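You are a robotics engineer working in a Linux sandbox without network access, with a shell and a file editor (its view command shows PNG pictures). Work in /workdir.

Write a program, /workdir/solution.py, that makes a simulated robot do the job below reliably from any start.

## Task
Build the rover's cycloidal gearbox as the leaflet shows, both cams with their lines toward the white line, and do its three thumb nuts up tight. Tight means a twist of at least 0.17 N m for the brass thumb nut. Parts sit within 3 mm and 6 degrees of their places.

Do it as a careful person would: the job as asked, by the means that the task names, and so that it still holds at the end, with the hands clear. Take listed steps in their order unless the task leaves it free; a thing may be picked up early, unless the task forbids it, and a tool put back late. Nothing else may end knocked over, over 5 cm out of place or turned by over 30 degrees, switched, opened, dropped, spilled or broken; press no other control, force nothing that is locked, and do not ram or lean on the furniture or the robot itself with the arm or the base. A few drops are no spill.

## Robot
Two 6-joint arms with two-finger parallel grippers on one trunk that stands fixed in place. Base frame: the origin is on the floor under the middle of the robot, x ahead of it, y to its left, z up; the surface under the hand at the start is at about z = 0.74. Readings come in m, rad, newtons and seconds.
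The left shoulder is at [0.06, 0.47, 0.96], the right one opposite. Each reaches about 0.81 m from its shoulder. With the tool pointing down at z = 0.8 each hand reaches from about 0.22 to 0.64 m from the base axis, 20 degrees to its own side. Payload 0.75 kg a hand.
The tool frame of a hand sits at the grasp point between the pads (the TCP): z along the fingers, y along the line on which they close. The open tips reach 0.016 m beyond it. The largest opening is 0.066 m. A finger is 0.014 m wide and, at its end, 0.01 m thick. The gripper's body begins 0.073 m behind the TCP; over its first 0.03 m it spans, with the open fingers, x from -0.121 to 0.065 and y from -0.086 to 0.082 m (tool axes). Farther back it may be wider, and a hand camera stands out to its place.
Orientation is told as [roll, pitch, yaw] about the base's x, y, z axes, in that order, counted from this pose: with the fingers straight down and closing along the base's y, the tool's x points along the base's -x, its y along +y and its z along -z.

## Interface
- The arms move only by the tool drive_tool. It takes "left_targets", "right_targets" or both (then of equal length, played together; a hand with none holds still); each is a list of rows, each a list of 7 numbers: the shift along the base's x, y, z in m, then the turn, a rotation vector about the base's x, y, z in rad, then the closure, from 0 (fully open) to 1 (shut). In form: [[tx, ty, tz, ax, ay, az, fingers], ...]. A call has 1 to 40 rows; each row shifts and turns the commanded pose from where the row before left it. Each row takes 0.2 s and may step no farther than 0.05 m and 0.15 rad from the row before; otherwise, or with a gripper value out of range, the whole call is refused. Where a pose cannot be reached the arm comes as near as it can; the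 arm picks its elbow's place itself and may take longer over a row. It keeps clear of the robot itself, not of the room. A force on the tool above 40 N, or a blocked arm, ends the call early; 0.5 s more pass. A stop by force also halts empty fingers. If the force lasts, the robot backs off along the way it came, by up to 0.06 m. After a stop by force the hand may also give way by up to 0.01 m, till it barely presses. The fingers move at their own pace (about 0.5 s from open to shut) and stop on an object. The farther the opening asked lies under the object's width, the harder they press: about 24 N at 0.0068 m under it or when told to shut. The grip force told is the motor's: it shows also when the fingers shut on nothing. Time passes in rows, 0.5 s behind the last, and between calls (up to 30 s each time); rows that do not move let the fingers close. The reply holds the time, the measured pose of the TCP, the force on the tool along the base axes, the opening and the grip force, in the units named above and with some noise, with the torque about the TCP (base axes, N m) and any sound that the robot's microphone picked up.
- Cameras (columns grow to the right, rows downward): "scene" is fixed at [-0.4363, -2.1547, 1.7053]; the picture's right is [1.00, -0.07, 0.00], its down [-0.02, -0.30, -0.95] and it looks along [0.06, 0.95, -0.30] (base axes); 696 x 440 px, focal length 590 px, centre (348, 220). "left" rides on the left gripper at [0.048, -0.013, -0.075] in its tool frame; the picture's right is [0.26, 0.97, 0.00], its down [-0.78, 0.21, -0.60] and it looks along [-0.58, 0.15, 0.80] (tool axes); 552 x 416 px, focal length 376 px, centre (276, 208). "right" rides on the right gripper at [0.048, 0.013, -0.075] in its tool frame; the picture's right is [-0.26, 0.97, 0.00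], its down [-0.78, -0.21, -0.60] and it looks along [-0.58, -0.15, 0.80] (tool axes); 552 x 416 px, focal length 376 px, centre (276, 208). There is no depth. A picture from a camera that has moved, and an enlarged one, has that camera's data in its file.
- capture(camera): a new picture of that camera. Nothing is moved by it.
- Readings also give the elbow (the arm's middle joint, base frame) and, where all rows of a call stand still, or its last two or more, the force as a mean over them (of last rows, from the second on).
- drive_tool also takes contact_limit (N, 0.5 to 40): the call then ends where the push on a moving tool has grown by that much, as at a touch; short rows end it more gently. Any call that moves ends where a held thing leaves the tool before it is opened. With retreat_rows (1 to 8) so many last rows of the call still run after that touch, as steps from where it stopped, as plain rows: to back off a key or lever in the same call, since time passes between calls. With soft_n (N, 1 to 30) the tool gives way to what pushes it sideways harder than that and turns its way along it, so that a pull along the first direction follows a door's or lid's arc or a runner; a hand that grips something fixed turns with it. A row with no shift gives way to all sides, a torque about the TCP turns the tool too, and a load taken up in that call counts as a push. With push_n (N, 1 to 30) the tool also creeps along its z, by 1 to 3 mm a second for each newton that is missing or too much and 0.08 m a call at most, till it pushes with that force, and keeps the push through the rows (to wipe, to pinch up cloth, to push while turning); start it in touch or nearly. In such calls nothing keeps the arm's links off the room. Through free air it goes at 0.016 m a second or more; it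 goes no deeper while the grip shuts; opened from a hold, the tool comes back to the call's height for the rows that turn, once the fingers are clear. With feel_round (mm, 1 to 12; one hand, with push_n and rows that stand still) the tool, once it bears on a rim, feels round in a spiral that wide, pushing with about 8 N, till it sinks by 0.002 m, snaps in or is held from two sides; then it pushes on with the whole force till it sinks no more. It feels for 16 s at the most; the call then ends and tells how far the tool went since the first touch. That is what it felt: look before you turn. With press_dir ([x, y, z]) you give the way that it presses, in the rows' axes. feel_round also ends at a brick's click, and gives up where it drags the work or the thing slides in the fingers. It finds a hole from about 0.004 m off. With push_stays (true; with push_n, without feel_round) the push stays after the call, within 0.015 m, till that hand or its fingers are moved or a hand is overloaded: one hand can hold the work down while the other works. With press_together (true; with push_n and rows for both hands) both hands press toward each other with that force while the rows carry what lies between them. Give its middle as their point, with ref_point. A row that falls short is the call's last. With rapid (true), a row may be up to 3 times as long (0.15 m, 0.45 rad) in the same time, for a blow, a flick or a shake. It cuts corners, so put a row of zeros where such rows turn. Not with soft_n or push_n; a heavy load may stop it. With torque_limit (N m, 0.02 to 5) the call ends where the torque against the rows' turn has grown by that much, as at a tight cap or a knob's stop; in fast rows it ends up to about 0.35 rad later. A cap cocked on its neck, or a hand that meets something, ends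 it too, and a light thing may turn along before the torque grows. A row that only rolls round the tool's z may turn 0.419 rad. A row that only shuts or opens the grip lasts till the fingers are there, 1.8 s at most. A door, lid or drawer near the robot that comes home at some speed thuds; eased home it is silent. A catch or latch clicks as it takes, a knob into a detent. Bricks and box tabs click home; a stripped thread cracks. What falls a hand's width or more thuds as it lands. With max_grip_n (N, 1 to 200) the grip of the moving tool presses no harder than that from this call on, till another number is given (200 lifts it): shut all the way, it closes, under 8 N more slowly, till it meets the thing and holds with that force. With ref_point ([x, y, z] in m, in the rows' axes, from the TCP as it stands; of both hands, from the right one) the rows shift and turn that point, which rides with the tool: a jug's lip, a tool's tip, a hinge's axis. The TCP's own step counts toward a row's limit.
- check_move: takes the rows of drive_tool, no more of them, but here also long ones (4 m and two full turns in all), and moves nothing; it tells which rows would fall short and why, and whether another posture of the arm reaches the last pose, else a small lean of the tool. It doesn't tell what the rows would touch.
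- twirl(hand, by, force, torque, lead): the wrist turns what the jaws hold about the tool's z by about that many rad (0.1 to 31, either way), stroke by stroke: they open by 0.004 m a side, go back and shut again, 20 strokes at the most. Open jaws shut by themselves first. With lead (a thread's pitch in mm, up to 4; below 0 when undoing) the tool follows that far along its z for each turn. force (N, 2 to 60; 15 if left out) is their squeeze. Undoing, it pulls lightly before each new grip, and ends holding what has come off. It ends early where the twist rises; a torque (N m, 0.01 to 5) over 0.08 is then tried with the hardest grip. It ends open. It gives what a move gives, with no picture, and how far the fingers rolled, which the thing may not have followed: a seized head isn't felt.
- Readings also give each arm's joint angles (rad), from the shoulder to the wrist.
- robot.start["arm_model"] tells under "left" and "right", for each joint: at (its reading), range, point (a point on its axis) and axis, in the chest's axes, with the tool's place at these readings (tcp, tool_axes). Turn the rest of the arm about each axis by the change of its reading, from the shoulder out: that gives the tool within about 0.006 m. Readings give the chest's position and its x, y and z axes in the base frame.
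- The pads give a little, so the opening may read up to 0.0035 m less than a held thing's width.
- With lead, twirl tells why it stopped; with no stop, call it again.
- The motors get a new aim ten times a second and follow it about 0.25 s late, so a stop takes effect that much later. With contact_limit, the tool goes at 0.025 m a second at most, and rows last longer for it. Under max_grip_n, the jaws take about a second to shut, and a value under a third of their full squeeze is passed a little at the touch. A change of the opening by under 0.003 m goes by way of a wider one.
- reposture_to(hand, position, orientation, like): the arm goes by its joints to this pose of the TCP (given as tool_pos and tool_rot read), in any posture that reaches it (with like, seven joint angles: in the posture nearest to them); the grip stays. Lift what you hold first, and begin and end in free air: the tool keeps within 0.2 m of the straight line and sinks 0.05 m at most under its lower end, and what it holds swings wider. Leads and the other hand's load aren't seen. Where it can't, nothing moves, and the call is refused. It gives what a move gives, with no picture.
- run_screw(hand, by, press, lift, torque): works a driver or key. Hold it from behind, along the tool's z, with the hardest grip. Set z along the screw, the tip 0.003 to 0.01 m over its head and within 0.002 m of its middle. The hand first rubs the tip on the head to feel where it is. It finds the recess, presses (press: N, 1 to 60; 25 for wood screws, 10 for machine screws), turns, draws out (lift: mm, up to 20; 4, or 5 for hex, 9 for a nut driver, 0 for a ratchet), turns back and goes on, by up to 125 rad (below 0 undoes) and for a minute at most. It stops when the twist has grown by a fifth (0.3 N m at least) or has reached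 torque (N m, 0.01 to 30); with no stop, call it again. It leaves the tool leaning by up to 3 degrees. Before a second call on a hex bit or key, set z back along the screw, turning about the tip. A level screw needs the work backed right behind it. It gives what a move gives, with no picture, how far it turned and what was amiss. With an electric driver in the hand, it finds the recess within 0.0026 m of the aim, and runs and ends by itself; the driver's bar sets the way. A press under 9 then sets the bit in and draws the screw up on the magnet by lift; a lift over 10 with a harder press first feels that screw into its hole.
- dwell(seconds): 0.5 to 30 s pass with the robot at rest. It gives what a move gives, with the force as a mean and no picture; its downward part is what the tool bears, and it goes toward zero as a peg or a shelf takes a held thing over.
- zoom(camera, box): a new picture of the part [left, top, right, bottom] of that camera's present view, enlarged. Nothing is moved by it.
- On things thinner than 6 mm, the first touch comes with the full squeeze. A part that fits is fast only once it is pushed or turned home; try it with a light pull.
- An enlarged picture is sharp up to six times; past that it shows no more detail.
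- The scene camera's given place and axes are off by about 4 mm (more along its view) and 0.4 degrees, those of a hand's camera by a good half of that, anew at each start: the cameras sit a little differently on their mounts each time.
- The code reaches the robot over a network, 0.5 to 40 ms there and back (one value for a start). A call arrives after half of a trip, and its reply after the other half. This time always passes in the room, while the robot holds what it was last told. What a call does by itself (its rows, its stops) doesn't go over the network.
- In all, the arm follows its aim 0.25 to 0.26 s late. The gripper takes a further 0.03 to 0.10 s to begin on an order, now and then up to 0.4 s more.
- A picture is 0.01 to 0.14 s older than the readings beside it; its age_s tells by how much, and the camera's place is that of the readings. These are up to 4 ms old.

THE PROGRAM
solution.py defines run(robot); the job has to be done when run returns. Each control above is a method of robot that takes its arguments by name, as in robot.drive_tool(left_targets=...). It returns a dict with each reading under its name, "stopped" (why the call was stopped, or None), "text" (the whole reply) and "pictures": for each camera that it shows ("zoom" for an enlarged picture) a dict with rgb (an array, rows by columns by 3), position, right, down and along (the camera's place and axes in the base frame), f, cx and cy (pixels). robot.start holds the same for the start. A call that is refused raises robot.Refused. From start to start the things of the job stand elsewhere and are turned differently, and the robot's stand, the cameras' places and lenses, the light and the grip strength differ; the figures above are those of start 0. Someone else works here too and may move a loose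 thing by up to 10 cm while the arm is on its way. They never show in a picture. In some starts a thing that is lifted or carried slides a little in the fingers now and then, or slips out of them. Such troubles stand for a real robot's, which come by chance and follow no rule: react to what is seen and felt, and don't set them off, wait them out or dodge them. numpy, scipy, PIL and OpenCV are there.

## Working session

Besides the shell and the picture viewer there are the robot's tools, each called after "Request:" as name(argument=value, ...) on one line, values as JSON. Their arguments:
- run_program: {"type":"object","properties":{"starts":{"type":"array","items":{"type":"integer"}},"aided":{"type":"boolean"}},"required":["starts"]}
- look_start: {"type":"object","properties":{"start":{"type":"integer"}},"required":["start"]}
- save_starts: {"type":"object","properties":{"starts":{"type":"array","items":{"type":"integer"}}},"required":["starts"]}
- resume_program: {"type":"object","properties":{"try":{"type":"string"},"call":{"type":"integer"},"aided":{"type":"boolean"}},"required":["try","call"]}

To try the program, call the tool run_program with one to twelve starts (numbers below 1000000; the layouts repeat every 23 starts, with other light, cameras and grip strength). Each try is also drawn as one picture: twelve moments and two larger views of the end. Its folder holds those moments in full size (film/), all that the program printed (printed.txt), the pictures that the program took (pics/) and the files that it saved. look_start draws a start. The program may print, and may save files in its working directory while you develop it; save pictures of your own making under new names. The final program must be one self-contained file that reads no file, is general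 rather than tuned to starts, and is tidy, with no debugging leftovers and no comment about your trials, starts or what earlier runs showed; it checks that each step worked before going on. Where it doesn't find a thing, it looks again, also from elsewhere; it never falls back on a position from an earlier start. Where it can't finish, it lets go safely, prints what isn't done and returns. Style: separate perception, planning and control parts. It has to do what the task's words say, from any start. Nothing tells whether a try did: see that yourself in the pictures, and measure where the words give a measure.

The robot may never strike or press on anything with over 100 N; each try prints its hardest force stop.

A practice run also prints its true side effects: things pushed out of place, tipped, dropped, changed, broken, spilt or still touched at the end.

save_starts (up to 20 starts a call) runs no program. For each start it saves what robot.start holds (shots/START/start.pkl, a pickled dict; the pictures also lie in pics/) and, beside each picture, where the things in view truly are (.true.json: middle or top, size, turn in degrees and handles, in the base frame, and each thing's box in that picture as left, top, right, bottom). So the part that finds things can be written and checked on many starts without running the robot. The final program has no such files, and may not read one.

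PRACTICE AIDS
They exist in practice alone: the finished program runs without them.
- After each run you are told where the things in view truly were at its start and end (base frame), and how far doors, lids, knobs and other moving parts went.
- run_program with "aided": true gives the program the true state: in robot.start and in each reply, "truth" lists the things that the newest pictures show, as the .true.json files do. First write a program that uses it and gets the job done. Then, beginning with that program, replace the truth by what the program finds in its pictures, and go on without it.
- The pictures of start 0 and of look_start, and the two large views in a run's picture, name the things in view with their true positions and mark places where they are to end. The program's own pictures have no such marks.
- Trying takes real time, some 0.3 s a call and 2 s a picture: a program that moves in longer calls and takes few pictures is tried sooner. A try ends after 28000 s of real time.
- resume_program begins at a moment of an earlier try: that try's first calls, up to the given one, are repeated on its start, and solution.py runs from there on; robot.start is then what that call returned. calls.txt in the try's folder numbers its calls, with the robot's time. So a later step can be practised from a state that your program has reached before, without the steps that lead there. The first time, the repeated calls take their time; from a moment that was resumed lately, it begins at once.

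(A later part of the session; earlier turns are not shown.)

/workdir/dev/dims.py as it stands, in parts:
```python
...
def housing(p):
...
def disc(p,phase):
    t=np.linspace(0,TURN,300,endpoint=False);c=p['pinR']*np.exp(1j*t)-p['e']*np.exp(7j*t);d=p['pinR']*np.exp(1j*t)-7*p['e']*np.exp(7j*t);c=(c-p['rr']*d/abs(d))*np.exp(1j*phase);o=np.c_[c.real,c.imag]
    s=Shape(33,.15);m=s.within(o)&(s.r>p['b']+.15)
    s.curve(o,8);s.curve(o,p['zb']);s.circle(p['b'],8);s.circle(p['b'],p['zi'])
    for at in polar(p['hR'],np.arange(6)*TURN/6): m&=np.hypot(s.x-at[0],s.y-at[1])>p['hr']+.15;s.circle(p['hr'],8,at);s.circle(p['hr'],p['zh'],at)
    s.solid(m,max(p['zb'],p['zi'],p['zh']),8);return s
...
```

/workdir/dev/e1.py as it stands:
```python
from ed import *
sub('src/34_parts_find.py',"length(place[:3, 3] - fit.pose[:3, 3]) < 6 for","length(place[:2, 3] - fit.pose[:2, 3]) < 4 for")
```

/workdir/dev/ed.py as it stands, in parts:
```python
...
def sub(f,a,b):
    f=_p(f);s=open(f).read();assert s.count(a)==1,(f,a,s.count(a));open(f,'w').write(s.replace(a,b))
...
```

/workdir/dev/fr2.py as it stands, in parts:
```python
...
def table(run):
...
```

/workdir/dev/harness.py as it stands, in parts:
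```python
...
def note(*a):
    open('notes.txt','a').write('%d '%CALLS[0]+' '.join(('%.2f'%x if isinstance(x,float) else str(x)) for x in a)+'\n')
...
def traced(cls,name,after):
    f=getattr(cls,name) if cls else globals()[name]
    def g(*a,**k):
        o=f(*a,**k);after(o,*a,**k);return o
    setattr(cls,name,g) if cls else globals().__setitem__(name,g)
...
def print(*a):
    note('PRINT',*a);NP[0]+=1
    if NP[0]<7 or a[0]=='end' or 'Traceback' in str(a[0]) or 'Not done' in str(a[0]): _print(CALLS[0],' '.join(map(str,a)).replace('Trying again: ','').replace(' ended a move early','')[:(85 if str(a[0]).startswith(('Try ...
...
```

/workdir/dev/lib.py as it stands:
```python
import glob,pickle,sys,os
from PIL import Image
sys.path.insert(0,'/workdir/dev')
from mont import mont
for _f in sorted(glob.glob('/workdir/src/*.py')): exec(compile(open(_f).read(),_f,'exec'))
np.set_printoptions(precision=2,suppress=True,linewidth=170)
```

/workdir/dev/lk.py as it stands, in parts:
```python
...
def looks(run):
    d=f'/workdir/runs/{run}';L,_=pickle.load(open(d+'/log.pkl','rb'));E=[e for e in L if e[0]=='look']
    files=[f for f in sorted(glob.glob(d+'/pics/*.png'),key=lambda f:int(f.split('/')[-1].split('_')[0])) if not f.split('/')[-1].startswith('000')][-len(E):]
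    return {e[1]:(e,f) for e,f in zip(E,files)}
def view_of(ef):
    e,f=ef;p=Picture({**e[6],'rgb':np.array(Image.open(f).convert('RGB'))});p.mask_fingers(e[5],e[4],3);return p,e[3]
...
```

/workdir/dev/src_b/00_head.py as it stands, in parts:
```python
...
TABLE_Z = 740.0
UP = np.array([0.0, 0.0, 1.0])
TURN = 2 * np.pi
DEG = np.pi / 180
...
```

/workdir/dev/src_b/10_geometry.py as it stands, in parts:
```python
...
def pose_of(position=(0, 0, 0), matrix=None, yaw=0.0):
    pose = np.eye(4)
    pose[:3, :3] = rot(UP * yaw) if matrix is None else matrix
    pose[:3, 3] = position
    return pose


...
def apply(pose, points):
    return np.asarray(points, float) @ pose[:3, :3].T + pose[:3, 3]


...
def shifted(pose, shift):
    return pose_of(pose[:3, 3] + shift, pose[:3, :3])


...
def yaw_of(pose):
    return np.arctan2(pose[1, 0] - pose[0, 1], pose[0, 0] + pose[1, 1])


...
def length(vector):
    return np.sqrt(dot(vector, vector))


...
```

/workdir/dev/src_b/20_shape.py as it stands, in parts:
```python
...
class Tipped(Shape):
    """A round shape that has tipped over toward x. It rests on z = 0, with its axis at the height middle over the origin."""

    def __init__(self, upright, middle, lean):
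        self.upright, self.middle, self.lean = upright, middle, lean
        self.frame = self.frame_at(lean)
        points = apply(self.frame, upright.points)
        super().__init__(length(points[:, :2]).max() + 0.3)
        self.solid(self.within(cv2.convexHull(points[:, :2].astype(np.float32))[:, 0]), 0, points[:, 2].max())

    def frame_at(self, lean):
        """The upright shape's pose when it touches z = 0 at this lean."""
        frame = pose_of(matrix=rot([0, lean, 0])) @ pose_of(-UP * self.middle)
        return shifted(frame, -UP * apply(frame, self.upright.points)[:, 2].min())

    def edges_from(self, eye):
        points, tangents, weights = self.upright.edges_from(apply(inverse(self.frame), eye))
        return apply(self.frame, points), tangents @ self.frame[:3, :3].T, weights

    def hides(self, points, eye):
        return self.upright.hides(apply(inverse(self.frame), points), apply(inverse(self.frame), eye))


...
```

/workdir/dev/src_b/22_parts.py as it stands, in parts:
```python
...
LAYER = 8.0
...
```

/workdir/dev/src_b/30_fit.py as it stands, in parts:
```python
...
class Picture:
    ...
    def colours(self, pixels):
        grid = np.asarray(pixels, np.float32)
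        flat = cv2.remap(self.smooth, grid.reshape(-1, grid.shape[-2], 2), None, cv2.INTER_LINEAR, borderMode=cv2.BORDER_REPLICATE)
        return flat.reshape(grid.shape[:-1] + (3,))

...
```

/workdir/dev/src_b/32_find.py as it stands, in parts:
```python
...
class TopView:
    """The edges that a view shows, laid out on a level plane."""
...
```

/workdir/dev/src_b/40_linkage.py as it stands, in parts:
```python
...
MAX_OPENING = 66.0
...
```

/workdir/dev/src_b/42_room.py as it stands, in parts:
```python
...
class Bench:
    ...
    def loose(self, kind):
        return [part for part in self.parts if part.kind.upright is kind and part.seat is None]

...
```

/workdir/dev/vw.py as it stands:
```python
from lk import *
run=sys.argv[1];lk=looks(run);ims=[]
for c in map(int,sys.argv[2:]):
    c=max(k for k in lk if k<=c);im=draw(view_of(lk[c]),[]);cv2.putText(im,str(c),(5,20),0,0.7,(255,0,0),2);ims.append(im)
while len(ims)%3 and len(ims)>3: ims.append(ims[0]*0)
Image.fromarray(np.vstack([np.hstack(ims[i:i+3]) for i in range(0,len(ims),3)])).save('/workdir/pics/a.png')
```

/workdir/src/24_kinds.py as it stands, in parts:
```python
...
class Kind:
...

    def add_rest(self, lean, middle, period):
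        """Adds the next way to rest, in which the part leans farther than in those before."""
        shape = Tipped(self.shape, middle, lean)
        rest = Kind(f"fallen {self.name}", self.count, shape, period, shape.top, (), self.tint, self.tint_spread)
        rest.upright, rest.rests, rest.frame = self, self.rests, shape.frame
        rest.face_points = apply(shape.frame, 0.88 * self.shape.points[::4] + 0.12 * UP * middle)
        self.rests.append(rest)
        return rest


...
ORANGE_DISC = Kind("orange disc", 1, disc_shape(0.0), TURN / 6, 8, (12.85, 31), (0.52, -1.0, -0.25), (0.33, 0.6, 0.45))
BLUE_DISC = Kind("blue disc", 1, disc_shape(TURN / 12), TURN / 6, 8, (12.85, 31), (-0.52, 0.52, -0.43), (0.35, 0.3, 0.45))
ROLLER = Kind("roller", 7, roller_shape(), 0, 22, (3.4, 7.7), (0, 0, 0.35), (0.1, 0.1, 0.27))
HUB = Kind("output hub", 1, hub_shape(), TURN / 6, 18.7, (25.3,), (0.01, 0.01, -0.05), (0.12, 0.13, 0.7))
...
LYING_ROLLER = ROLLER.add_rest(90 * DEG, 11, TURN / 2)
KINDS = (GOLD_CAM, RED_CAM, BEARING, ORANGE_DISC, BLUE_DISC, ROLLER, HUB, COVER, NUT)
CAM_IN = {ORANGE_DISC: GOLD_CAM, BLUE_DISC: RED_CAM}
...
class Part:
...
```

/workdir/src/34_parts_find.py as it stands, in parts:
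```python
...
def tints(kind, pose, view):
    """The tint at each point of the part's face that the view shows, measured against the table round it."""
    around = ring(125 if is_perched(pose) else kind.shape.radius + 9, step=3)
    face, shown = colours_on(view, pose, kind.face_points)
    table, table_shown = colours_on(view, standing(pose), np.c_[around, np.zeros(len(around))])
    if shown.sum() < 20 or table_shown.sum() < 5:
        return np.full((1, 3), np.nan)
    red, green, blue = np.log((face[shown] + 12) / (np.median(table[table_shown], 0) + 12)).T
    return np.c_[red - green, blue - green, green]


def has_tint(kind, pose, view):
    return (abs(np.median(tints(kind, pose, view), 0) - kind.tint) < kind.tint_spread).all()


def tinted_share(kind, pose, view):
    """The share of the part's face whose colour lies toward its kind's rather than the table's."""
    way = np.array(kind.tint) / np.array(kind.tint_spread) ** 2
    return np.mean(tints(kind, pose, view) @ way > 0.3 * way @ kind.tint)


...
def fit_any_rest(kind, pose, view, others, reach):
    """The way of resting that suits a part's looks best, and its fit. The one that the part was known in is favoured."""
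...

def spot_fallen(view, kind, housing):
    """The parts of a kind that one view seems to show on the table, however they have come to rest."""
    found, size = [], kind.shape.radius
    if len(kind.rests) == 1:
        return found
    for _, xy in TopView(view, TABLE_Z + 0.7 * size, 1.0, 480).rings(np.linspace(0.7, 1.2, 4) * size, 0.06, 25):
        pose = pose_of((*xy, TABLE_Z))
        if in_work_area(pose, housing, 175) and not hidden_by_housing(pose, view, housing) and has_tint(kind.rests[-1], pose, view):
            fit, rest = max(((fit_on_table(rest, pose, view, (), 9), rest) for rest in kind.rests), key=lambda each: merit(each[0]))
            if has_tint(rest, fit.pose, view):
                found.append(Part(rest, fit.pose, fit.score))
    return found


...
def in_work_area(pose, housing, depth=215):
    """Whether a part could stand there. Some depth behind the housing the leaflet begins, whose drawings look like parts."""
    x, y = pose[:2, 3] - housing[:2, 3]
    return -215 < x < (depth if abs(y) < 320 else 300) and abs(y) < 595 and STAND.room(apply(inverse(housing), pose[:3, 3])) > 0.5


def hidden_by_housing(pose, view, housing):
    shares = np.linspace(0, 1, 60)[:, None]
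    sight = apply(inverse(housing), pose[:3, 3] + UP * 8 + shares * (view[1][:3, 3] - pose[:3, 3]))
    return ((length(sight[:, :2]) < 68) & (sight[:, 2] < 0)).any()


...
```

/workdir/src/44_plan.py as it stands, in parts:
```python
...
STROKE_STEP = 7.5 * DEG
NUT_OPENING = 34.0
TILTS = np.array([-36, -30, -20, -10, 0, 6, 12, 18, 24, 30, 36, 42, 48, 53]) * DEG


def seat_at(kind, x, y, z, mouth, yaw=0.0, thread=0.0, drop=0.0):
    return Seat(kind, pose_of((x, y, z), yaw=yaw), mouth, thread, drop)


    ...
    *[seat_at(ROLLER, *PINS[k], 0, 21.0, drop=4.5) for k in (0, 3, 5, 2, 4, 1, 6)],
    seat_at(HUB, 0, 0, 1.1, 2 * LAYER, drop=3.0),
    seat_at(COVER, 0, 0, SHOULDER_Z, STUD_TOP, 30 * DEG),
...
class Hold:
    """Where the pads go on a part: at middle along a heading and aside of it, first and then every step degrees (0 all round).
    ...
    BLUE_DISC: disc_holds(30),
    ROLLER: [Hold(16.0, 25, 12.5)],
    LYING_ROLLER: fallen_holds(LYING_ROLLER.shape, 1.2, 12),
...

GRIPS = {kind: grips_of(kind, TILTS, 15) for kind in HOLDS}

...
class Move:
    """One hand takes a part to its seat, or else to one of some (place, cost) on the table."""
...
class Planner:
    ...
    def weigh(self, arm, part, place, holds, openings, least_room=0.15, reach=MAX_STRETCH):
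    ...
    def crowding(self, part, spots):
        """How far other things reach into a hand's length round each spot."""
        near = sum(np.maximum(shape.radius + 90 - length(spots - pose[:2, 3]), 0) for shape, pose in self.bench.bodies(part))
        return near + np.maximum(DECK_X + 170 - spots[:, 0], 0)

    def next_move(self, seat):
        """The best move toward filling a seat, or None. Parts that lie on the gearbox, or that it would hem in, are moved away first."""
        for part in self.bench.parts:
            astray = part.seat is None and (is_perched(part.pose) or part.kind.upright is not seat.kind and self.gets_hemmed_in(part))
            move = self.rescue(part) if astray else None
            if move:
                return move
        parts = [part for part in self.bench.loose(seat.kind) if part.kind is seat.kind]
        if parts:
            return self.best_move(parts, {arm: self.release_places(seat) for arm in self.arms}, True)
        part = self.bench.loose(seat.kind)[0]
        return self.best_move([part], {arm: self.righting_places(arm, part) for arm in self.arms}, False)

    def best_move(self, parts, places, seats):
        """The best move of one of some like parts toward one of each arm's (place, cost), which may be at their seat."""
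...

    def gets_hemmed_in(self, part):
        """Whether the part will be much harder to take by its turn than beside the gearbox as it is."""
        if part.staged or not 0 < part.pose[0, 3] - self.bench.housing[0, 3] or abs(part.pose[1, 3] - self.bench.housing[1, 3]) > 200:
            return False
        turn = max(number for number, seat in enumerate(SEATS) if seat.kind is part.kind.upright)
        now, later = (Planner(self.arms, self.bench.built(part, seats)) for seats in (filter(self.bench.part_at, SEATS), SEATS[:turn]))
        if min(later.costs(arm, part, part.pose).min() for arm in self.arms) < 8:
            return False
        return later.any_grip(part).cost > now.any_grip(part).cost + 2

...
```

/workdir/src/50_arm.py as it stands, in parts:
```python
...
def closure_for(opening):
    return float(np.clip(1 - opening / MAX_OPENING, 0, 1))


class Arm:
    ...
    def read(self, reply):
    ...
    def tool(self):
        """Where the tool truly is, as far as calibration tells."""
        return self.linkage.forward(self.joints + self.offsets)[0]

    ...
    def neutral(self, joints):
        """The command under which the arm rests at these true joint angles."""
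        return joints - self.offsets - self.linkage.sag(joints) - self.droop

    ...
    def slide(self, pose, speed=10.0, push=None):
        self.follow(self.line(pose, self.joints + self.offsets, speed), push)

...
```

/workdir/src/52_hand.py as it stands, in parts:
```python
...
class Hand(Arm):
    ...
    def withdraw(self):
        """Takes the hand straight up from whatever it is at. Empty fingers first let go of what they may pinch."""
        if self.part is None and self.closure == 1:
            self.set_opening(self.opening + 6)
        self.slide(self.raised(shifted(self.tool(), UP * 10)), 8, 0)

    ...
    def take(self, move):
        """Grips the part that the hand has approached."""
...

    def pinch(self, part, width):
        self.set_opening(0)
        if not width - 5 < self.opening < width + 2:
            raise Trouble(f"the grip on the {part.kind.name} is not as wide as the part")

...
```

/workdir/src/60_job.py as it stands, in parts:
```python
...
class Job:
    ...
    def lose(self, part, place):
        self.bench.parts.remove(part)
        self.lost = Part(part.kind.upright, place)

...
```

```bash
cd /workdir && cat dev/lk.py dev/x13.py; sed -n 1,81p src/32_find.py; sed -n '/^def search_shape/,$p' src/30_fit.py; ls runs/038_start7 runs/047_start72 | head -30
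```

```text
from lib import *
for _k in KINDS:
    for _r in _k.rests[1:]: _r.name='fallen%d_%s'%(round(_r.shape.lean/DEG),_k.name[-6:].strip())
KN={r.name:r for k in KINDS for r in k.rests}
def looks(run):
    d=f'/workdir/runs/{run}';L,_=pickle.load(open(d+'/log.pkl','rb'));E=[e for e in L if e[0]=='look']
    files=[f for f in sorted(glob.glob(d+'/pics/*.png'),key=lambda f:int(f.split('/')[-1].split('_')[0])) if not f.split('/')[-1].startswith('000')][-len(E):]
    return {e[1]:(e,f) for e,f in zip(E,files)}
def view_of(ef):
    e,f=ef;p=Picture({**e[6],'rgb':np.array(Image.open(f).convert('RGB'))});p.mask_fingers(e[5],e[4],3);return p,e[3]
def draw(view,items,zoom=1):
    p,c=view;im=cv2.resize((255*(p.rgb/255)**0.65).astype(np.uint8),None,fx=zoom,fy=zoom,interpolation=cv2.INTER_CUBIC)
    for shape,pose in items:
        for u in Trace(shape,pose,p,c).at(pose)[0]: cv2.circle(im,tuple(int(round(x)) for x in (u+.5)*zoom-.5),0,(255,0,255),-1)
    return im

def drop_on(job,seat,rng):
    for _ in range(4):
        move=job.planner.next_move(seat)
        if move.places is None: break
        job.fetch(seat)
    hand=job.reach(move);hand.take(move);part=move.part
    rel=job.planner.placing(hand,job.planner.release_places(seat));xy=polar(75*np.sqrt(rng.uniform()),rng.uniform(0,TURN))
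    T=hand.raised(pose_of((*(job.bench.housing[:2,3]+xy),800),rel[:3,:3])@inverse(hand.held));hand.go(T)
    note('DROP',seat.kind.name,xy);hand.set_opening(min(hand.opening+8,66));job.lose(part,hand.tool());hand.part=None;hand.robot.dwell(seconds=2)
    n=len(job.bench.parts);job.look_on_gearbox(seat.kind);T=[t for t in LOG[-2][4].get('truth',[])]
    note('PERCH',*([job.bench.parts[-1].kind.name,job.bench.parts[-1].score,job.bench.parts[-1].pose[:3,3]-job.bench.housing[:3,3],float(lean_of(job.bench.parts[-1].pose)/DEG)] if len(job.bench.parts)>n else ['none']))
    if len(job.bench.parts)>n: job.lost=None
_fill=Job.fill;RNG=[]
def fill(job,seat):
    if not RNG: RNG.append(np.random.default_rng(int(job.bench.housing[0,3]*77)))
    if SEATS.index(seat) in DROPS or RNG[0].uniform()<0.3:
        try: drop_on(job,seat,RNG[0])
        except Trouble as t: print('drop failed',t);job.recover()
    _fill(job,seat)
Job.fill=fill
Hand.screw_down=lambda *a:True
DROPS=()
# ======================================================================================
# Perception: finding things
# ======================================================================================

class TopView:
    """The edges that a view shows, laid out on a level plane."""

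    def __init__(self, view, z, cell, reach=520.0):
        picture, camera = view
        self.z, self.cell = z, cell
        rim = [(u, v) for u in np.linspace(0, picture.size[0], 9) for v in np.linspace(0, picture.size[1], 9)]
        rays = picture.rays(rim) @ camera[:3, :3].T
        depths = np.minimum((z - camera[2, 3]) / np.minimum(rays[:, 2], -1e-3), reach / length(rays))
        spots = camera[:2, 3] + rays[:, :2] * depths[:, None]
        self.corner = spots.min(0)
        x, y = np.meshgrid(*(np.arange(a, b + 4 * cell, cell) for a, b in zip(self.corner, spots.max(0))))
        points = apply(inverse(camera), np.dstack([x, y, np.full_like(x, z)]))
        pixels = picture.project(points)
        self.seen = (picture.shows(pixels) & (points[..., 2] > 20) & (length(points) < reach)).astype(np.float32)
        colours = cv2.GaussianBlur(picture.colours(pixels), (0, 0), 0.6)
        dx, dy = (cv2.Sobel(colours, cv2.CV_32F, *order, scale=1 / 8) for order in ((1, 0), (0, 1)))
        doubled = np.dstack([(dx * dx - dy * dy).sum(2), 2 * (dx * dy).sum(2)])
        strength = np.sqrt(length(doubled)) + 1e-6
        self.edges = doubled * (self.seen / strength / (strength + 2 * picture.grain))[..., None]

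    def rings(self, radii, least, most=12):
        """Scores and places of the spots round which concentric edges of these radii show best."""
        half = int(max(radii) / self.cell) + 3
        x, y = np.meshgrid(*[np.arange(-half, half + 1, dtype=np.float32)] * 2)
        weight = sum(np.exp(-0.5 * ((np.hypot(x, y) - r / self.cell) / 0.7) ** 2) / np.sqrt(r) for r in radii)
        weight, angle = weight / weight.sum(), 2 * np.arctan2(y, x)
        total, seen = (sum(cv2.filter2D(layer, -1, kernel, borderType=cv2.BORDER_CONSTANT) for layer, kernel in pairs) for pairs in (
            ((self.edges[..., 0], weight * np.cos(angle)), (self.edges[..., 1], weight * np.sin(angle))), ((self.seen, weight),)))
        scores = total / np.maximum(seen, 0.75)
        rows, columns = np.nonzero((scores > least) & (scores == ndimage.maximum_filter(scores, int(9 / self.cell) | 1)))
        peaks = [(scores[r, c], self.corner + self.cell * np.array([c, r])) for r, c in zip(rows, columns)]
        return sorted(peaks, key=lambda peak: -peak[0])[:most]


def colours_on(view, pose, points):
    """The colours at points of a thing, and which of them the picture shows."""
    picture, camera = view
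    pixels = picture.project(apply(inverse(camera) @ pose, points))
    return picture.colours(pixels), picture.shows(pixels)


def white_line_yaw(view, pose):
    yaws = np.arange(0, TURN, DEG)
    strips = [[apply(pose_of(yaw=yaw), [(x, y, 0) for x in range(8, 28)]) for yaw in yaws] for y in (-3, 0, 3)]
    left, middle, right = (colours_on(view, pose, strip)[0].sum(2) for strip in strips)
    return yaws[np.percentile(middle - np.maximum(left, right), 30, axis=1).argmax()]


def find_housing(view):
    """The housing's fit in a view whose camera pose may be some degrees off, or None."""
    for _, xy in TopView(view, PLATE_Z, 2.5).rings([69], 0.1, 2):
        pose = fit_shape(PLATE, pose_of((*xy, PLATE_Z)), [view], spread(30, 30, 0.3 * DEG, 0.01), widths=(8, 6, 4, 3, 2)).pose
        pose = pose @ pose_of(yaw=white_line_yaw(view, pose))
        for turns in (leans(2 * DEG, 4), about_z(np.arange(-4, 5) * 1.5 * DEG), leans(DEG, 1)):
            pose = search_shape(HOUSING, pose, view, 5, turns, level=False)[0]
        fit = fit_shape(HOUSING, pose, [view], spread(30, 30, 5 * DEG, 5 * DEG), widths=(3, 3, 2, 2, 1.3, 1))
        if fit.score > 0.66 and fit.count > 300:
            return fit
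    return None


def track_housing(view, pose, roughly):
    """The housing's fit near the pose where it is expected, or None."""
    pose = search_shape(HOUSING, pose, view, 25 if roughly else 8, about_z(np.arange(-2, 3) * 2 * DEG if roughly else [0.0]), level=False)[0]
    fit = fit_shape(HOUSING, pose, [view], spread(10, 10, 2 * DEG, 2 * DEG), widths=(4, 3, 2, 2, 1.3, 1))
    return fit if fit.score > 0.66 else None


def find_fingers(picture, opening, mount):
    """The fit of the tool frame to the fingers in a picture, told in the tool frame that the mount gives."""
    shape = finger_outline(opening, mount[:3, 3])
    picture.free[:] = True
    pose = search_shape(shape, np.eye(4), (picture, mount), 7, level=False)[0]
    return fit_shape(shape, pose, [(picture, mount)], spread(5, 5, DEG, DEG), widths=(6, 4, 3, 2, 1.3, 1))


def search_shape(shape, pose, view, reach, turns=((0.0, 0.0, 0.0),), others=(), level=True):
    """The pose, shifted by up to reach and turned by one of the rotation vectors, whose edges show best.

    It shifts level with the table, or else across the line of sight."""
    picture, camera = view
    scale = picture.f / length(pose[:3, 3] - camera[:3, 3])
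    step = max(1, int(reach * scale / 24))
    maps = picture.edge_maps(0.6 + 0.6 * step)
    ticks = np.arange(-int(reach * scale / step), int(reach * scale / step) + 1) * step
    shifts = np.array([s for s in itertools.product(ticks, ticks) if np.hypot(*s) <= ticks[-1] + 0.5])
    best = (-1.0, pose, np.zeros(2))
    for turn in np.asarray(turns, float):
        turned = pose @ pose_of(matrix=rot(turn))
        trace = Trace(shape, turned, picture, camera, others, most=600)
        if len(trace.points) > 5:
            pixels, normals, _ = trace.at(turned)
            bins = np.round(np.arctan2(normals[:, 1], normals[:, 0]) / np.pi * 8).astype(int) % 8
            where = np.clip(np.round(pixels).astype(int)[None] + shifts[:, None], 0, picture.size - 1)
            scores = maps[bins, where[..., 1], where[..., 0]] @ trace.weights / (trace.weights.sum() + 5)
            scores *= 1 - 0.15 * (length(shifts) / max(ticks[-1], 1)) ** 2
            if scores.max() > best[0]:
                best = (scores.max(), turned, shifts[scores.argmax()])
    score, pose, shift = best
    anchor = apply(pose, UP * max(shape.top, 0) * 0.7)
    local = apply(inverse(camera), anchor)
    ray = camera[:3, :3] @ picture.rays(picture.project(local) + shift)
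    depth = (anchor[2] - camera[2, 3]) / ray[2] if level else local[2]
    return shifted(pose, camera[:3, 3] + ray * depth - anchor), score


runs/038_start7:
calls.txt
film.png
log.pkl
notes.txt
printed.txt
solution.py

runs/047_start72:
calls.txt
film
film.png
log.pkl
notes.txt
pics
printed.txt
solution.py
```

```bash
cd /workdir/dev && python vw.py 047_start72 171 176 180 183 192 173
```

```text
(no output)
```

View /workdir/pics/a.png

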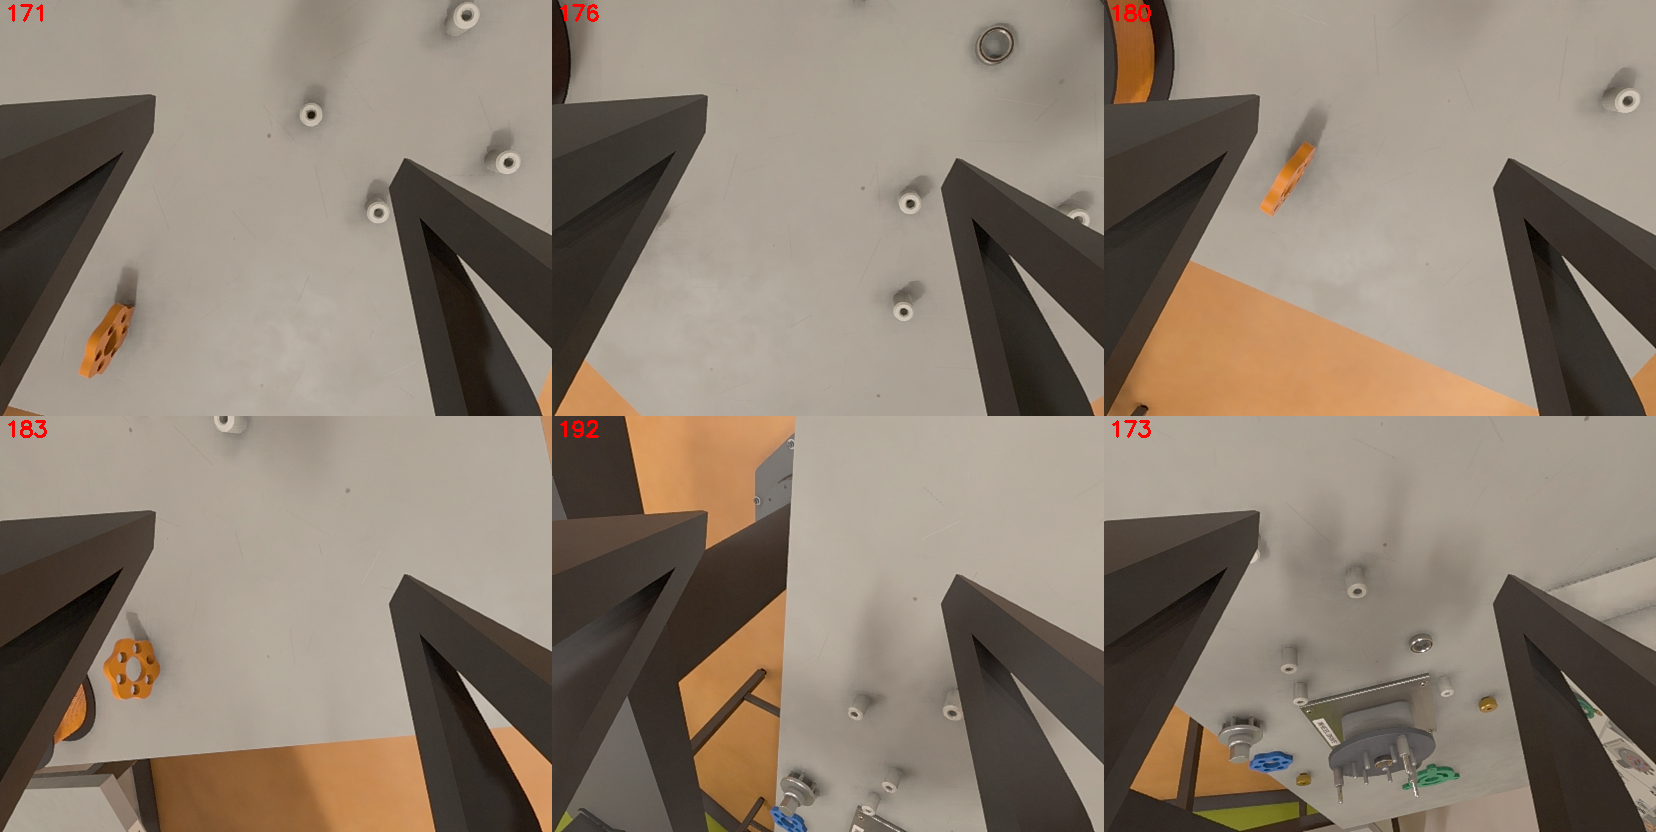

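```bash
cd /workdir && grep -B6 -A3 "left the tool" runs/038_start7/notes.txt | cut -c1-120; tail -5 runs/038_start7/notes.txt | cut -c1-140; cat src/42_room.py; df -h /workdir | tail -1
```

```text
243 MOVE blue disc right tilt 6 cost 0.60 w 58.20 seat [ 259. -162.] t=528
246  locate 0.97 860 [ 3.37 -2.12 -0.07] -0.2
248  locate 0.97 853 [ 0.   -0.05  0.07] 0.0
250  inch [ 0.38 -0.99 -1.1 ] [-0.46 -0.3   0.13]
251  opening 0.00 57.00 33.30
252  held 0.97 801 [-0.6  -0.17 -0.24] [-0.01 -0.22 -0.03]
253 PRINT Trying again: the right arm ended a move early: stopped in row 9 (right hand): the held thing left the tool; t
255  opening 0.00 0.00 25.80
256  opening 6.00 6.10 0.00
259 LOOKAT [ 305. -153.  740.]
328 MOVE blue disc right tilt 0 cost 4.36 w 64.20 stage [ 293. -185.] t=867
330  locate 0.61 864 [-0.79 -0.62  0.06] -0.4
333  locate 0.47 858 [-0.22  0.18  0.12] 0.4
333 PRINT Trying again: the blue disc is not where it was seen.
334 PRINT Not done the blue disc could not be fitted
# ======================================================================================
# Planning: the room that the hand has
# ======================================================================================

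DECK_X, DECK_Z = 179.0, 836.0
PAD_HALF, FINGER_END = 7.0, 16.0
# The gripper's body in the tool frame: x from, x to, half width, z from, z to.
BODY_BOXES = np.array([(-19, 19, 77, -98, -73), (19, 62, 26, -98, -70), (-121, -40, 28, -135, -90), (-35, 35, 30, -135, -115)])
BODY_GAP = 6.0


def outline_points(corners, step):
    return np.vstack([np.linspace(a, b, int(length(b - a) / step) + 1, endpoint=False) for a, b in zip(corners, np.roll(corners, -1, 0))])


def hand_points():
    """Points on the shut hand, how far each moves with the opening, and the gap that each should keep."""
    groups = []
    for side in (-1, 1):
        groups.append((np.array([(x, side * 5, FINGER_END) for x in (-3.5, 0, 3.5)]), side / 2, 1.2))
        for depth in (0, 3, 6, 9, 12, 16, 20, 24, 29, 34, 40, 47, 55, 65, 75, 85):
            x0, x1, thick = (-PAD_HALF, PAD_HALF, 10) if depth < 34 else (min(-15, -0.33 * depth), max(15, 0.28 * depth), max(25, 0.45 * depth))
            corners = np.c_[bar(x0, x1, thick / 2) + (0, side * thick / 2), np.full(4, FINGER_END - depth)]
            groups.append((outline_points(corners, max(3.6, depth / 9)), side / 2, max(1.2, depth / 16)))
        groups.append((np.array([(x, side * 17.5, FINGER_END - 34) for x in range(-12, 13, 4)]), side / 2, 2.1))
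    for x0, x1, half, z0, z1 in BODY_BOXES:
        groups += [(outline_points(np.c_[bar(x0, x1, half), np.full(4, z)], 9), 0, BODY_GAP) for z in np.linspace(z0, z1, 3)]
    groups += [(np.c_[ring(42, step=18), np.full(14, z)], 0, 8) for z in range(-150, -240, -25)]
    return tuple(np.concatenate([np.broadcast_to(group[k], group[0].shape[:None if k == 0 else 1]) for group in groups]) for k in range(3))


HAND_POINTS, HAND_SPREAD, HAND_GAPS = hand_points()


class Bench:
    """What is known to stand on the table. Until the housing is found, it is sought straight ahead."""

    def __init__(self):
        self.housing, self.parts = pose_of((450, 0, PLATE_Z)), []

    def bodies(self, without=None):
        return [(HOUSING, self.housing)] + [(part.kind.shape, part.pose) for part in self.parts if part is not without]

    def loose(self, kind):
        return [part for part in self.parts if part.kind.upright is kind and part.seat is None]

    def lacks(self, kind):
        return sum(part.kind.upright is kind for part in self.parts) < kind.count

    def part_at(self, seat):
        return next((part for part in self.parts if part.seat is seat), None)

    def neighbours(self, part):
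        """The loose parts round a part, the nearest first."""
        gaps = {other: length(other.pose[:2, 3] - part.pose[:2, 3]) - other.kind.shape.radius - part.kind.shape.radius
                for other in self.parts if other is not part and other.seat is None}
        return sorted((other for other in gaps if gaps[other] < 45), key=gaps.get)

    def built(self, part, seats):
        """The bench as it will be with these seats filled and only one part left loose."""
        later = Bench()
        later.housing, later.parts = self.housing, [part] + [Part(seat.kind, self.housing @ seat.pose, seat=seat) for seat in seats]
        return later

    def room(self, tools, openings, without=None, reach=0.0, slack=0.0):
        """For each tool pose, the least share that the hand keeps of the gaps it should keep, beyond some slack.

        The leaflet leans back from a line behind the housing, and stands behind x = reach at least."""
        openings = np.broadcast_to(openings, len(tools))
        return np.concatenate([self._room(tools[k:k + 50], openings[k:k + 50], without, reach, slack) for k in range(0, len(tools), 50)])

    def _room(self, tools, openings, without, reach, slack):
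        local = HAND_POINTS + np.multiply.outer(openings, np.outer(HAND_SPREAD, [0, 1, 0]))
        points = local @ tools[:, :3, :3].transpose(0, 2, 1) + tools[:, None, :3, 3] - np.outer((HAND_GAPS - 1.2) / 3, UP)
        height = points[..., 2] - TABLE_Z
        gaps = np.minimum(3 * height, 0.88 * (max(self.housing[0, 3] + 178, reach) + 0.53 * height - points[..., 0]))
        gaps = np.minimum(gaps, np.maximum(points[..., 0] - DECK_X, points[..., 2] - DECK_Z))
        for shape, pose in [(STAND, self.housing), *self.bodies(without)]:
            near = points[..., 2] < pose[2, 3] + shape.top + 8
            near[near] = length(points[near][:, :2] - pose[:2, 3]) < shape.radius + 20
            gaps[near] = np.minimum(gaps[near], shape.room(apply(inverse(pose), points[near])))
        return np.minimum(((gaps - slack) / HAND_GAPS).min(1), (self._gap_to_peaks(tools, without) - slack) / BODY_GAP)

    def _gap_to_peaks(self, tools, without):
        """How far the gripper's body keeps from the tops of studs and parts, which could pass between its points."""
        peaks = [*apply(self.housing, np.c_[STUDS, np.full(3, STUD_TOP)]), *(pose[:3, 3] + UP * shape.top for shape, pose in self.bodies(without)[1:])]
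        x, y, z = ((peaks - tools[:, None, :3, 3]) @ tools[:, :3, :3]).transpose(2, 0, 1)[..., None]
        x0, x1, half, z0, z1 = BODY_BOXES.T
        return length(np.maximum(np.stack([np.maximum(x0 - x, x - x1), abs(y) - half, np.maximum(z0 - z, z - z1)], -1), 0)).min((1, 2)) - 3

    def free_spots(self, part):
        """Places on the table where the part could stand well clear of all else."""
        radius = part.kind.shape.radius
        spots = self.housing[:2, 3] + list(itertools.product(range(-165, 130, 30), range(-330, 331, 30)))
        x, y = (spots - self.housing[:2, 3]).T
        clear = (x > radius - 190) & (x < 150 - radius)
        clear &= STAND.room(apply(inverse(self.housing), np.c_[spots, np.full(len(spots), TABLE_Z)])) > radius + 22
        for other in self.parts:
            if other is not part:
                clear &= length(spots - other.pose[:2, 3]) > radius + other.kind.shape.radius + 22
        return spots[clear]


/dev/vda        252G  5.5G   76G   7% /
```

```bash
cd /workdir && cat dev/mk.py dev/ed.py dev/build.py; sed -n 1,74p src/20_shape.py; sed -n 160,172p runs/047_start72/calls.txt | cut -c1-150
```

```text
"""mk.py FIRST LAST [run call] [extra.py]: builds a practice solution"""
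import glob,sys,pickle,base64,zlib
a=sys.argv[1:];extra=''.join(open(x).read() for x in a if x.endswith('.py'));a=[x for x in a if not x.endswith('.py')]
src=''.join(open(f).read() for f in sorted(glob.glob('/workdir/src/*.py')))
st=[base64.b64encode(zlib.compress(pickle.load(open(f'/workdir/runs/{r}/log.pkl','rb'))[1][int(c)])) for r,c in zip(a[2::2],a[3::2])]
src+=f'\nFIRST,LAST={a[0]},{a[1]}\nSTATE={st!r}\n'+open('/workdir/dev/harness.py').read()+extra
open('/workdir/solution.py','w').write(src);compile(src,'solution.py','exec')
def _p(f): return '/workdir/'+(f if f.endswith('.py') else 'src/'+f+'.py')
def sub(f,a,b):
    f=_p(f);s=open(f).read();assert s.count(a)==1,(f,a,s.count(a));open(f,'w').write(s.replace(a,b))
def cut(f,a,b,new):
    f=_p(f);s=open(f).read();assert s.count(a)==1,(f,a,s.count(a));i=s.index(a);j=s.index(b,i) if b else len(s);open(f,'w').write(s[:i]+new+s[j:])
import glob,sys
src=''.join(open(f).read() for f in sorted(glob.glob('/workdir/src/*.py')))
for extra in sys.argv[1:]: src+='\n'+open(extra).read()
open('/workdir/solution.py','w').write(src.rstrip()+'\n')
compile(src,'solution.py','exec');print(len(src.splitlines()),'lines')
# ======================================================================================
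# Shapes: what the parts look like and the room that they take
# ======================================================================================

class Shape:
    """A part's edges, and its body as a lower and an upper height over a grid. z is its axis."""

    def __init__(self, radius, cell=0.2):
        self.radius, self.cell = radius, cell
        ticks = np.arange(-radius - 1, radius + 1 + cell / 2, cell, dtype=np.float32)
        self.corner = ticks[0]
        self.x, self.y = np.meshgrid(ticks, ticks, indexing="ij")
        self.r = np.hypot(self.x, self.y)
        self.low, self.high = np.full_like(self.r, np.inf), np.full_like(self.r, -np.inf)
        self.points, self.tangents, self.weights = np.zeros((0, 3)), np.zeros((0, 3)), np.zeros(0)
        self.barrels = []
        self.bottom, self.top = np.inf, -np.inf
        self.levels = None

    def solid(self, mask, low, high):
        self.low = np.where(mask, np.minimum(self.low, low), self.low)
        self.high = np.where(mask, np.maximum(self.high, high), self.high)
        self.bottom, self.top = float(self.low.min()), float(self.high.max())

    def within(self, outline):
        mask = np.zeros(self.r.shape, np.uint8)
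        cv2.fillPoly(mask, [np.round((outline[:, ::-1] - self.corner) / self.cell * 16).astype(np.int32)], 1, shift=4)
        return ndimage.binary_erosion(mask)

    def line(self, start, end, weight=1.0, step=0.7):
        start, end = np.array(start, float), np.array(end, float)
        count = max(2, int(length(end - start) / step))
        share = (np.arange(count) + 0.5) / count
        self._edge(start + share[:, None] * (end - start), np.tile(end - start, (count, 1)), weight)

    def polygon(self, corners, z, weight=1.0, step=0.7):
        for a, b in zip(corners, np.roll(corners, -1, 0)):
            self.line((*a, z), (*b, z), weight, step)

    def curve(self, outline, z, weight=1.0, keep=slice(None)):
        points = np.c_[outline, np.full(len(outline), z)]
        self._edge(points[keep], (np.roll(points, -1, 0) - np.roll(points, 1, 0))[keep], weight)

    def circle(self, radius, z, at=(0, 0), weight=1.0, step=0.8):
        self.curve(ring(radius, at, step), z, weight)

    def barrel(self, radius, low, high, at=(0, 0), weight=1.0):
        """An upright cylinder, whose two side outlines depend on where it is seen from."""
        self.barrels.append((np.array(at, float), radius, np.arange(low + 0.5, high, 0.8), weight))

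    def _edge(self, points, tangents, weight):
        self.points = np.vstack([self.points, points])
        self.tangents = np.vstack([self.tangents, tangents / length(tangents)[:, None]])
        self.weights = np.r_[self.weights, np.full(len(points), weight)]

    def edges_from(self, eye):
        """Points, tangents and weights of all edges, for an eye in the part's frame."""
        points, tangents, weights = [self.points], [self.tangents], [self.weights]
        for at, radius, heights, weight in self.barrels:
            way = eye[:2] - at
            if length(way) > 1.5 * radius:
                for side in (-1, 1):
                    xy = at + polar(radius, np.arctan2(way[1], way[0]) + side * np.arccos(radius / length(way)))
                    points.append(np.c_[np.tile(xy, (len(heights), 1)), heights])
                    tangents.append(np.tile(UP, (len(heights), 1)))
                    weights.append(np.full(len(heights), weight))
        return np.vstack(points), np.vstack(tangents), np.concatenate(weights)

    def contains(self, points):
        i, j = (np.clip(((points[..., k] - self.corner) / self.cell + 0.5).astype(int), 0, len(self.r) - 1) for k in (0, 1))
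        return (points[..., 2] > self.low[i, j] + 0.05) & (points[..., 2] < self.high[i, j] - 0.05)

    def room(self, points):
        """How far the points are from the body and all that is under it; a gap from above counts threefold."""
160 356.9 s drive_tool
161 358.4 s drive_tool
162 359.1 s reposture_to
163 360.6 s drive_tool
164 360.6 s capture
165 362.9 s drive_tool
166 363.7 s reposture_to
167 364.6 s drive_tool
168 365.5 s drive_tool
169 367.3 s drive_tool
170 371.9 s drive_tool
171 371.9 s capture
172 379.2 s drive_tool
```

```bash
cd /workdir && rm -rf dev/src_c && cp -r src dev/src_c && cat > /tmp/e.py <<'E'
import sys;sys.path.insert(0,'/workdir/dev')
from ed import *
sub('20_shape','''    """A round shape that has tipped over toward x. It rests on z = 0, with its axis at the height middle over the origin."""

    def __init__(self, upright, middle, lean):
        self.upright, self.middle, self.lean = upright, middle, lean
''','''    """A shape that has tipped over toward x, with its side at the angle under turned down.

    It rests on z = 0, and the point of its axis at the height middle lies over the origin."""

    def __init__(self, upright, middle, lean, under):
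        self.upright, self.middle, self.lean, self.under = upright, middle, lean, under
''')
sub('20_shape','@ pose_of(-UP * self.middle)','@ pose_of(-UP * self.middle, yaw=-self.under)')
sub('24_kinds','def add_rest(self, lean, middle, period):','def add_rest(self, lean, middle, period, under=0.0):')
sub('24_kinds','Tipped(self.shape, middle, lean)','Tipped(self.shape, middle, lean, under)')
sub('24_kinds','''        rest.face_points = apply(shape.frame, 0.88 * self.shape.points[::4] + 0.12 * UP * middle)
''','''        inner = 0.88 * self.shape.points[::4] + 0.12 * UP * middle
        rest.face_points = apply(shape.frame, self.face_points - UP * middle if self.period else inner)
''')
sub('24_kinds','''KINDS = (''','''DISCS_ON_EDGE = [disc.add_rest(90 * DEG, LAYER / 2, TURN / 2, valley) for disc, valley in ((ORANGE_DISC, 0.0), (BLUE_DISC, TURN / 12))]
KINDS = (''')
sub('32_find','''        colours = cv2.GaussianBlur(picture.colours(pixels), (0, 0), 0.6)
        dx, dy = (cv2.Sobel(colours,''','''        self.colours = cv2.GaussianBlur(picture.colours(pixels), (0, 0), 0.6)
        dx, dy = (cv2.Sobel(self.colours,''')
sub('32_find','''        return sorted(peaks, key=lambda peak: -peak[0])[:most]
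''','''        return sorted(peaks, key=lambda peak: -peak[0])[:most]

    def patches(self, kind):
        """The middles of the patches that have about a kind's hue and size."""
        hues = tint_of(self.colours, np.median(self.colours[self.seen > 0], 0))[..., :2]
        labels, count = ndimage.label((abs(hues - kind.tint[:2]) < kind.tint_spread[:2]).all(2) & (self.seen > 0))
        sizes = np.bincount(labels.ravel(), minlength=count + 1) * (self.cell / kind.shape.radius) ** 2
        numbers = [number for number in range(1, count + 1) if 0.3 < sizes[number] < 6]
        return [self.corner + self.cell * np.argwhere(labels == number).mean(0)[::-1] for number in numbers]


def tint_of(colours, ground):
    """The log red over green, blue over green and green of colours, all over those of the ground."""
    red, green, blue = np.moveaxis(np.log((colours + 12) / (ground + 12)), -1, 0)
    return np.stack([red - green, blue - green, green], -1)
''')
sub('34_parts_find','''    red, green, blue = np.log((face[shown] + 12) / (np.median(table[table_shown], 0) + 12)).T
    return np.c_[red - green, blue - green, green]
''','''    return tint_of(face[shown], np.median(table[table_shown], 0))
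''')
sub('34_parts_find','''    if len(kind.rests) == 1:
        return found
''','''    if len(kind.rests) == 1 or kind in CAM_IN:
        return spot_by_colour(view, kind, housing)
''')
sub('34_parts_find','''def spot_fallen(view''','''def spot_by_colour(view, kind, housing):
    """The parts of a kind that seem to lie, lean or stand on the table where one view shows a patch of their colour."""
    poses = [pose_of((*xy, TABLE_Z)) for xy in TopView(view, TABLE_Z + 20, 2.0, 480).patches(kind)]
    fits = [fit_any_rest(kind, pose, view, (), 20) for pose in poses if in_work_area(pose, housing) and not hidden_by_housing(pose, view, housing)]
    return [Part(rest, fit.pose, fit.score) for rest, fit in fits if tinted_share(rest, fit.pose, view) > 0.6]


def spot_fallen(view''')
sub('44_plan','''    ROLLER: [Hold(16.0''','''    **{disc: [Hold(LAYER, MAX_OPENING, 44, first=90, step=180, aside=aside) for aside in (-22, 22)] for disc in DISCS_ON_EDGE},
    ROLLER: [Hold(16.0''')
sub('44_plan','''        part = self.bench.loose(seat.kind)[0]
''','''        part = self.bench.loose(seat.kind)[0]
        if part.kind in DISCS_ON_EDGE:
            return self.toppling(part)
''')
sub('44_plan','''    def gets_hemmed_in(''','''    def toppling(self, disc):
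        """The best move that pushes a disc over from its edge, toward free room near the housing; or None."""
        grips, ends = GRIPS[disc.kind], np.array([pushed_over(grip) for grip in GRIPS[disc.kind]])
        landings = apply(disc.pose, ends[:, :3, 3] * UP[::-1])[:, :2]
        starting = np.array([self.costs(arm, disc, disc.pose) for arm in self.arms])
        costs = starting + [self.weigh(arm, disc, disc.pose, ends, MAX_OPENING) for arm in self.arms]
        costs += self.crowding(disc, landings) / 100 + length(landings - self.bench.housing[:2, 3]) / 50
        arm, grip = np.unravel_index(costs.argmin(), costs.shape)
        return Move(costs.min(), self.arms[arm], disc, grips[grip], starting[arm, grip]) if np.isfinite(costs.min()) else None

    def gets_hemmed_in(''')
sub('44_plan','''GRIPS = {kind''','''def pushed_over(grip):
    """The tool's pose once a finger has toppled the disc on its edge that this grip straddles to one side."""
    return shifted(grip.pose, (grip.pose[0, 3], 0, 0))


GRIPS = {kind''')
sub('52_hand','''    def pinch(self''','''    def topple(self, move):
        """Straddles the disc on its edge that the hand has approached, and pushes it over with one finger."""
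        for pose in (move.grip.pose, pushed_over(move.grip)):
            self.slide(move.part.pose @ pose, 4, 0)
        self.withdraw()

    def pinch(self''')
sub('60_job','''            return
        hand.take(move)
''','''            return
        if part.kind in DISCS_ON_EDGE:
            hand.topple(move)
            return self.lose(part, hand.tool())
        hand.take(move)
''')
sub('44_plan','''    seat_at(HUB, 0, 0, 1.1''','''    seat_at(HUB, -DISC_PLAY, 0, 1.1''')
sub('44_plan','''NUT_OPENING = 34.0
''','''NUT_OPENING = 34.0
DISC_PLAY = 1.0     # how far the discs, and so the hub's holes, give way when the cams are pushed square
''')
E
python /tmp/e.py && cat > dev/t50.py <<'E'
from lk import *
import time
lk=looks('047_start72');ims=[]
for c in sorted(lk):
    if 170<c<260:
        v=view_of(lk[c]);H=lk[c][0][9];t=time.time()
        P=TopView(v,TABLE_Z+20,2.0,480).patches(ORANGE_DISC)
        f=spot_fallen(v,ORANGE_DISC,H)
        if len(P): print(c,np.round(P).tolist(),[(p.kind.name,p.pose[:2,3].round(),round(p.score,2),round(yaw_of(p.pose)/DEG),np.median(tints(p.kind,p.pose,v),0).round(2)) for p in f],'%.1fs'%(time.time()-t))
E
cd dev && python t50.py
```

```text
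171 [[669.0, 378.0]] [('fallen90_e disc', array([661., 368.]), np.float64(0.94), 170, array([ 0.58, -0.72, -0.61], dtype=float32))] 0.8s
173 [[308.0, 36.0]] [('fallen90_e disc', array([315.,  21.]), np.float64(0.74), 145, array([ 0.15, -0.11, -1.06], dtype=float32))] 0.3s
176 [[585.0, 494.0]] [] 0.0s
178 [[671.0, 367.0]] [('fallen90_e disc', array([663., 369.]), np.float64(0.92), 171, array([ 0.6 , -1.04, -0.61], dtype=float32))] 0.5s
180 [[797.0, 332.0], [665.0, 372.0]] [('orange disc', array([797., 332.]), np.float64(0.31), 41, array([ 0.38, -0.07, -0.71], dtype=float32)), ('fallen90_e disc', array([661., 367.]), np.float64(0.77), 170, array([ 0.56, -0.76, -0.26], dtype=float32))] 1.8s
183 [[683.0, 372.0]] [('fallen90_e disc', array([665., 368.]), np.float64(0.91), 171, array([ 0.61, -1.13, -0.48], dtype=float32))] 0.6s
192 [[287.0, 77.0], [197.0, 343.0]] [] 0.4s
194 [[344.0, -239.0], [492.0, -210.0]] [] 0.9s
197 [[650.0, -131.0]] [] 1.2s
200 [[276.0, -331.0], [345.0, -245.0], [494.0, -212.0]] [] 1.5s
204 [[345.0, -249.0], [493.0, -219.0]] [] 2.2s
206 [[342.0, -243.0], [490.0, -211.0]] [] 1.5s
208 [[499.0, -222.0]] [] 1.0s
213 [[259.0, -356.0], [339.0, -255.0], [486.0, -224.0]] [] 1.6s
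219 [[172.0, -426.0], [280.0, -267.0]] [] 0.0s
222 [[498.0, -214.0]] [] 0.8s
226 [[498.0, -218.0], [252.0, 4.0]] [] 1.2s
229 [[493.0, -213.0], [643.0, -127.0]] [] 1.3s
231 [[498.0, -216.0]] [] 0.4s
233 [[651.0, -133.0]] [] 0.7s
235 [[278.0, -362.0], [286.0, -257.0], [345.0, -246.0], [494.0, -214.0], [284.0, -141.0]] [('fallen90_e disc', array([ 298., -257.]), np.float64(0.33), 0, array([ 0.29, -0.53, -0.25], dtype=float32))] 2.2s
238 [[498.0, -221.0], [647.0, -137.0]] [] 1.7s
240 [[650.0, -129.0]] [] 0.8s
242 [[345.0, -245.0], [494.0, -211.0]] [] 1.0s
245 [[498.0, -220.0]] [] 0.8s
247 [[259.0, -448.0], [270.0, -382.0], [284.0, -255.0], [345.0, -250.0]] [] 0.7s
250 [[668.0, 370.0]] [('fallen90_e disc', array([662., 369.]), np.float64(0.91), 170, array([ 0.6 , -0.81, -0.64], dtype=float32))] 0.5s
252 [[653.0, -119.0]] [] 0.3s
```

```bash
cd /workdir && cat > /tmp/e.py <<'E'
import sys;sys.path.insert(0,'/workdir/dev')
from ed import *
sub('34_parts_find','''def has_tint(kind, pose, view):
    return (abs(np.median(tints(kind, pose, view), 0) - kind.tint) < kind.tint_spread).all()
''','''def has_tint(kind, pose, view, any_shade=False):
    matches = abs(np.median(tints(kind, pose, view), 0) - kind.tint) < kind.tint_spread
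    return matches[:2].all() and (any_shade or matches[2])
''')
sub('34_parts_find','''    fits = [fit_any_rest(kind, pose, view, (), 20) for pose in poses if in_work_area(pose, housing) and not hidden_by_housing(pose, view, housing)]
    return [Part(rest, fit.pose, fit.score) for rest, fit in fits if tinted_share(rest, fit.pose, view) > 0.6]
''','''    poses = [pose for pose in poses if in_work_area(pose, housing, 175) and not hidden_by_housing(pose, view, housing)]
    fits = [fit_any_rest(kind, pose, view, (), 20) for pose in poses]
    return [Part(rest, fit.pose, fit.score) for rest, fit in fits if has_tint(rest, fit.pose, view, True)]
''')
E
python /tmp/e.py && cat > dev/x14.py <<'E'
_restore=restore
def restore(robot,st):
    job=_restore(robot,st);r=robot.dwell(seconds=0.5)
    for h in job.hands:
        h.read(r);h.command=h.neutral(h.joints+h.offsets);h.trusted=0;h.closure=closure_for(h.opening)
    job.hands[1].parked=True;job.hand=job.hands[0];job.hand.parked=False
    if True:
        for p in job.bench.loose(ORANGE_DISC): job.lose(p,job.hand.tool())
    return job
traced(Hand,'topple',lambda *a:note('TOPPLED'))
E
(cd dev && python t50.py | grep -v "\[\] " | cut -c1-120) && python dev/mk.py 0 3 047_start72 154 dev/x14.py
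```

```text
171 [[669.0, 378.0]] [('fallen90_e disc', array([661., 368.]), np.float64(0.94), 170, array([ 0.58, -0.72, -0.61], dtype
178 [[671.0, 367.0]] [('fallen90_e disc', array([663., 369.]), np.float64(0.92), 171, array([ 0.6 , -1.04, -0.61], dtype
180 [[797.0, 332.0], [665.0, 372.0]] [('fallen90_e disc', array([661., 367.]), np.float64(0.77), 170, array([ 0.56, -0.7
183 [[683.0, 372.0]] [('fallen90_e disc', array([665., 368.]), np.float64(0.91), 171, array([ 0.61, -1.13, -0.48], dtype
235 [[278.0, -362.0], [286.0, -257.0], [345.0, -246.0], [494.0, -214.0], [284.0, -141.0]] [('fallen90_e disc', array([ 2
250 [[668.0, 370.0]] [('fallen90_e disc', array([662., 369.]), np.float64(0.91), 170, array([ 0.6 , -0.81, -0.64], dtype
```

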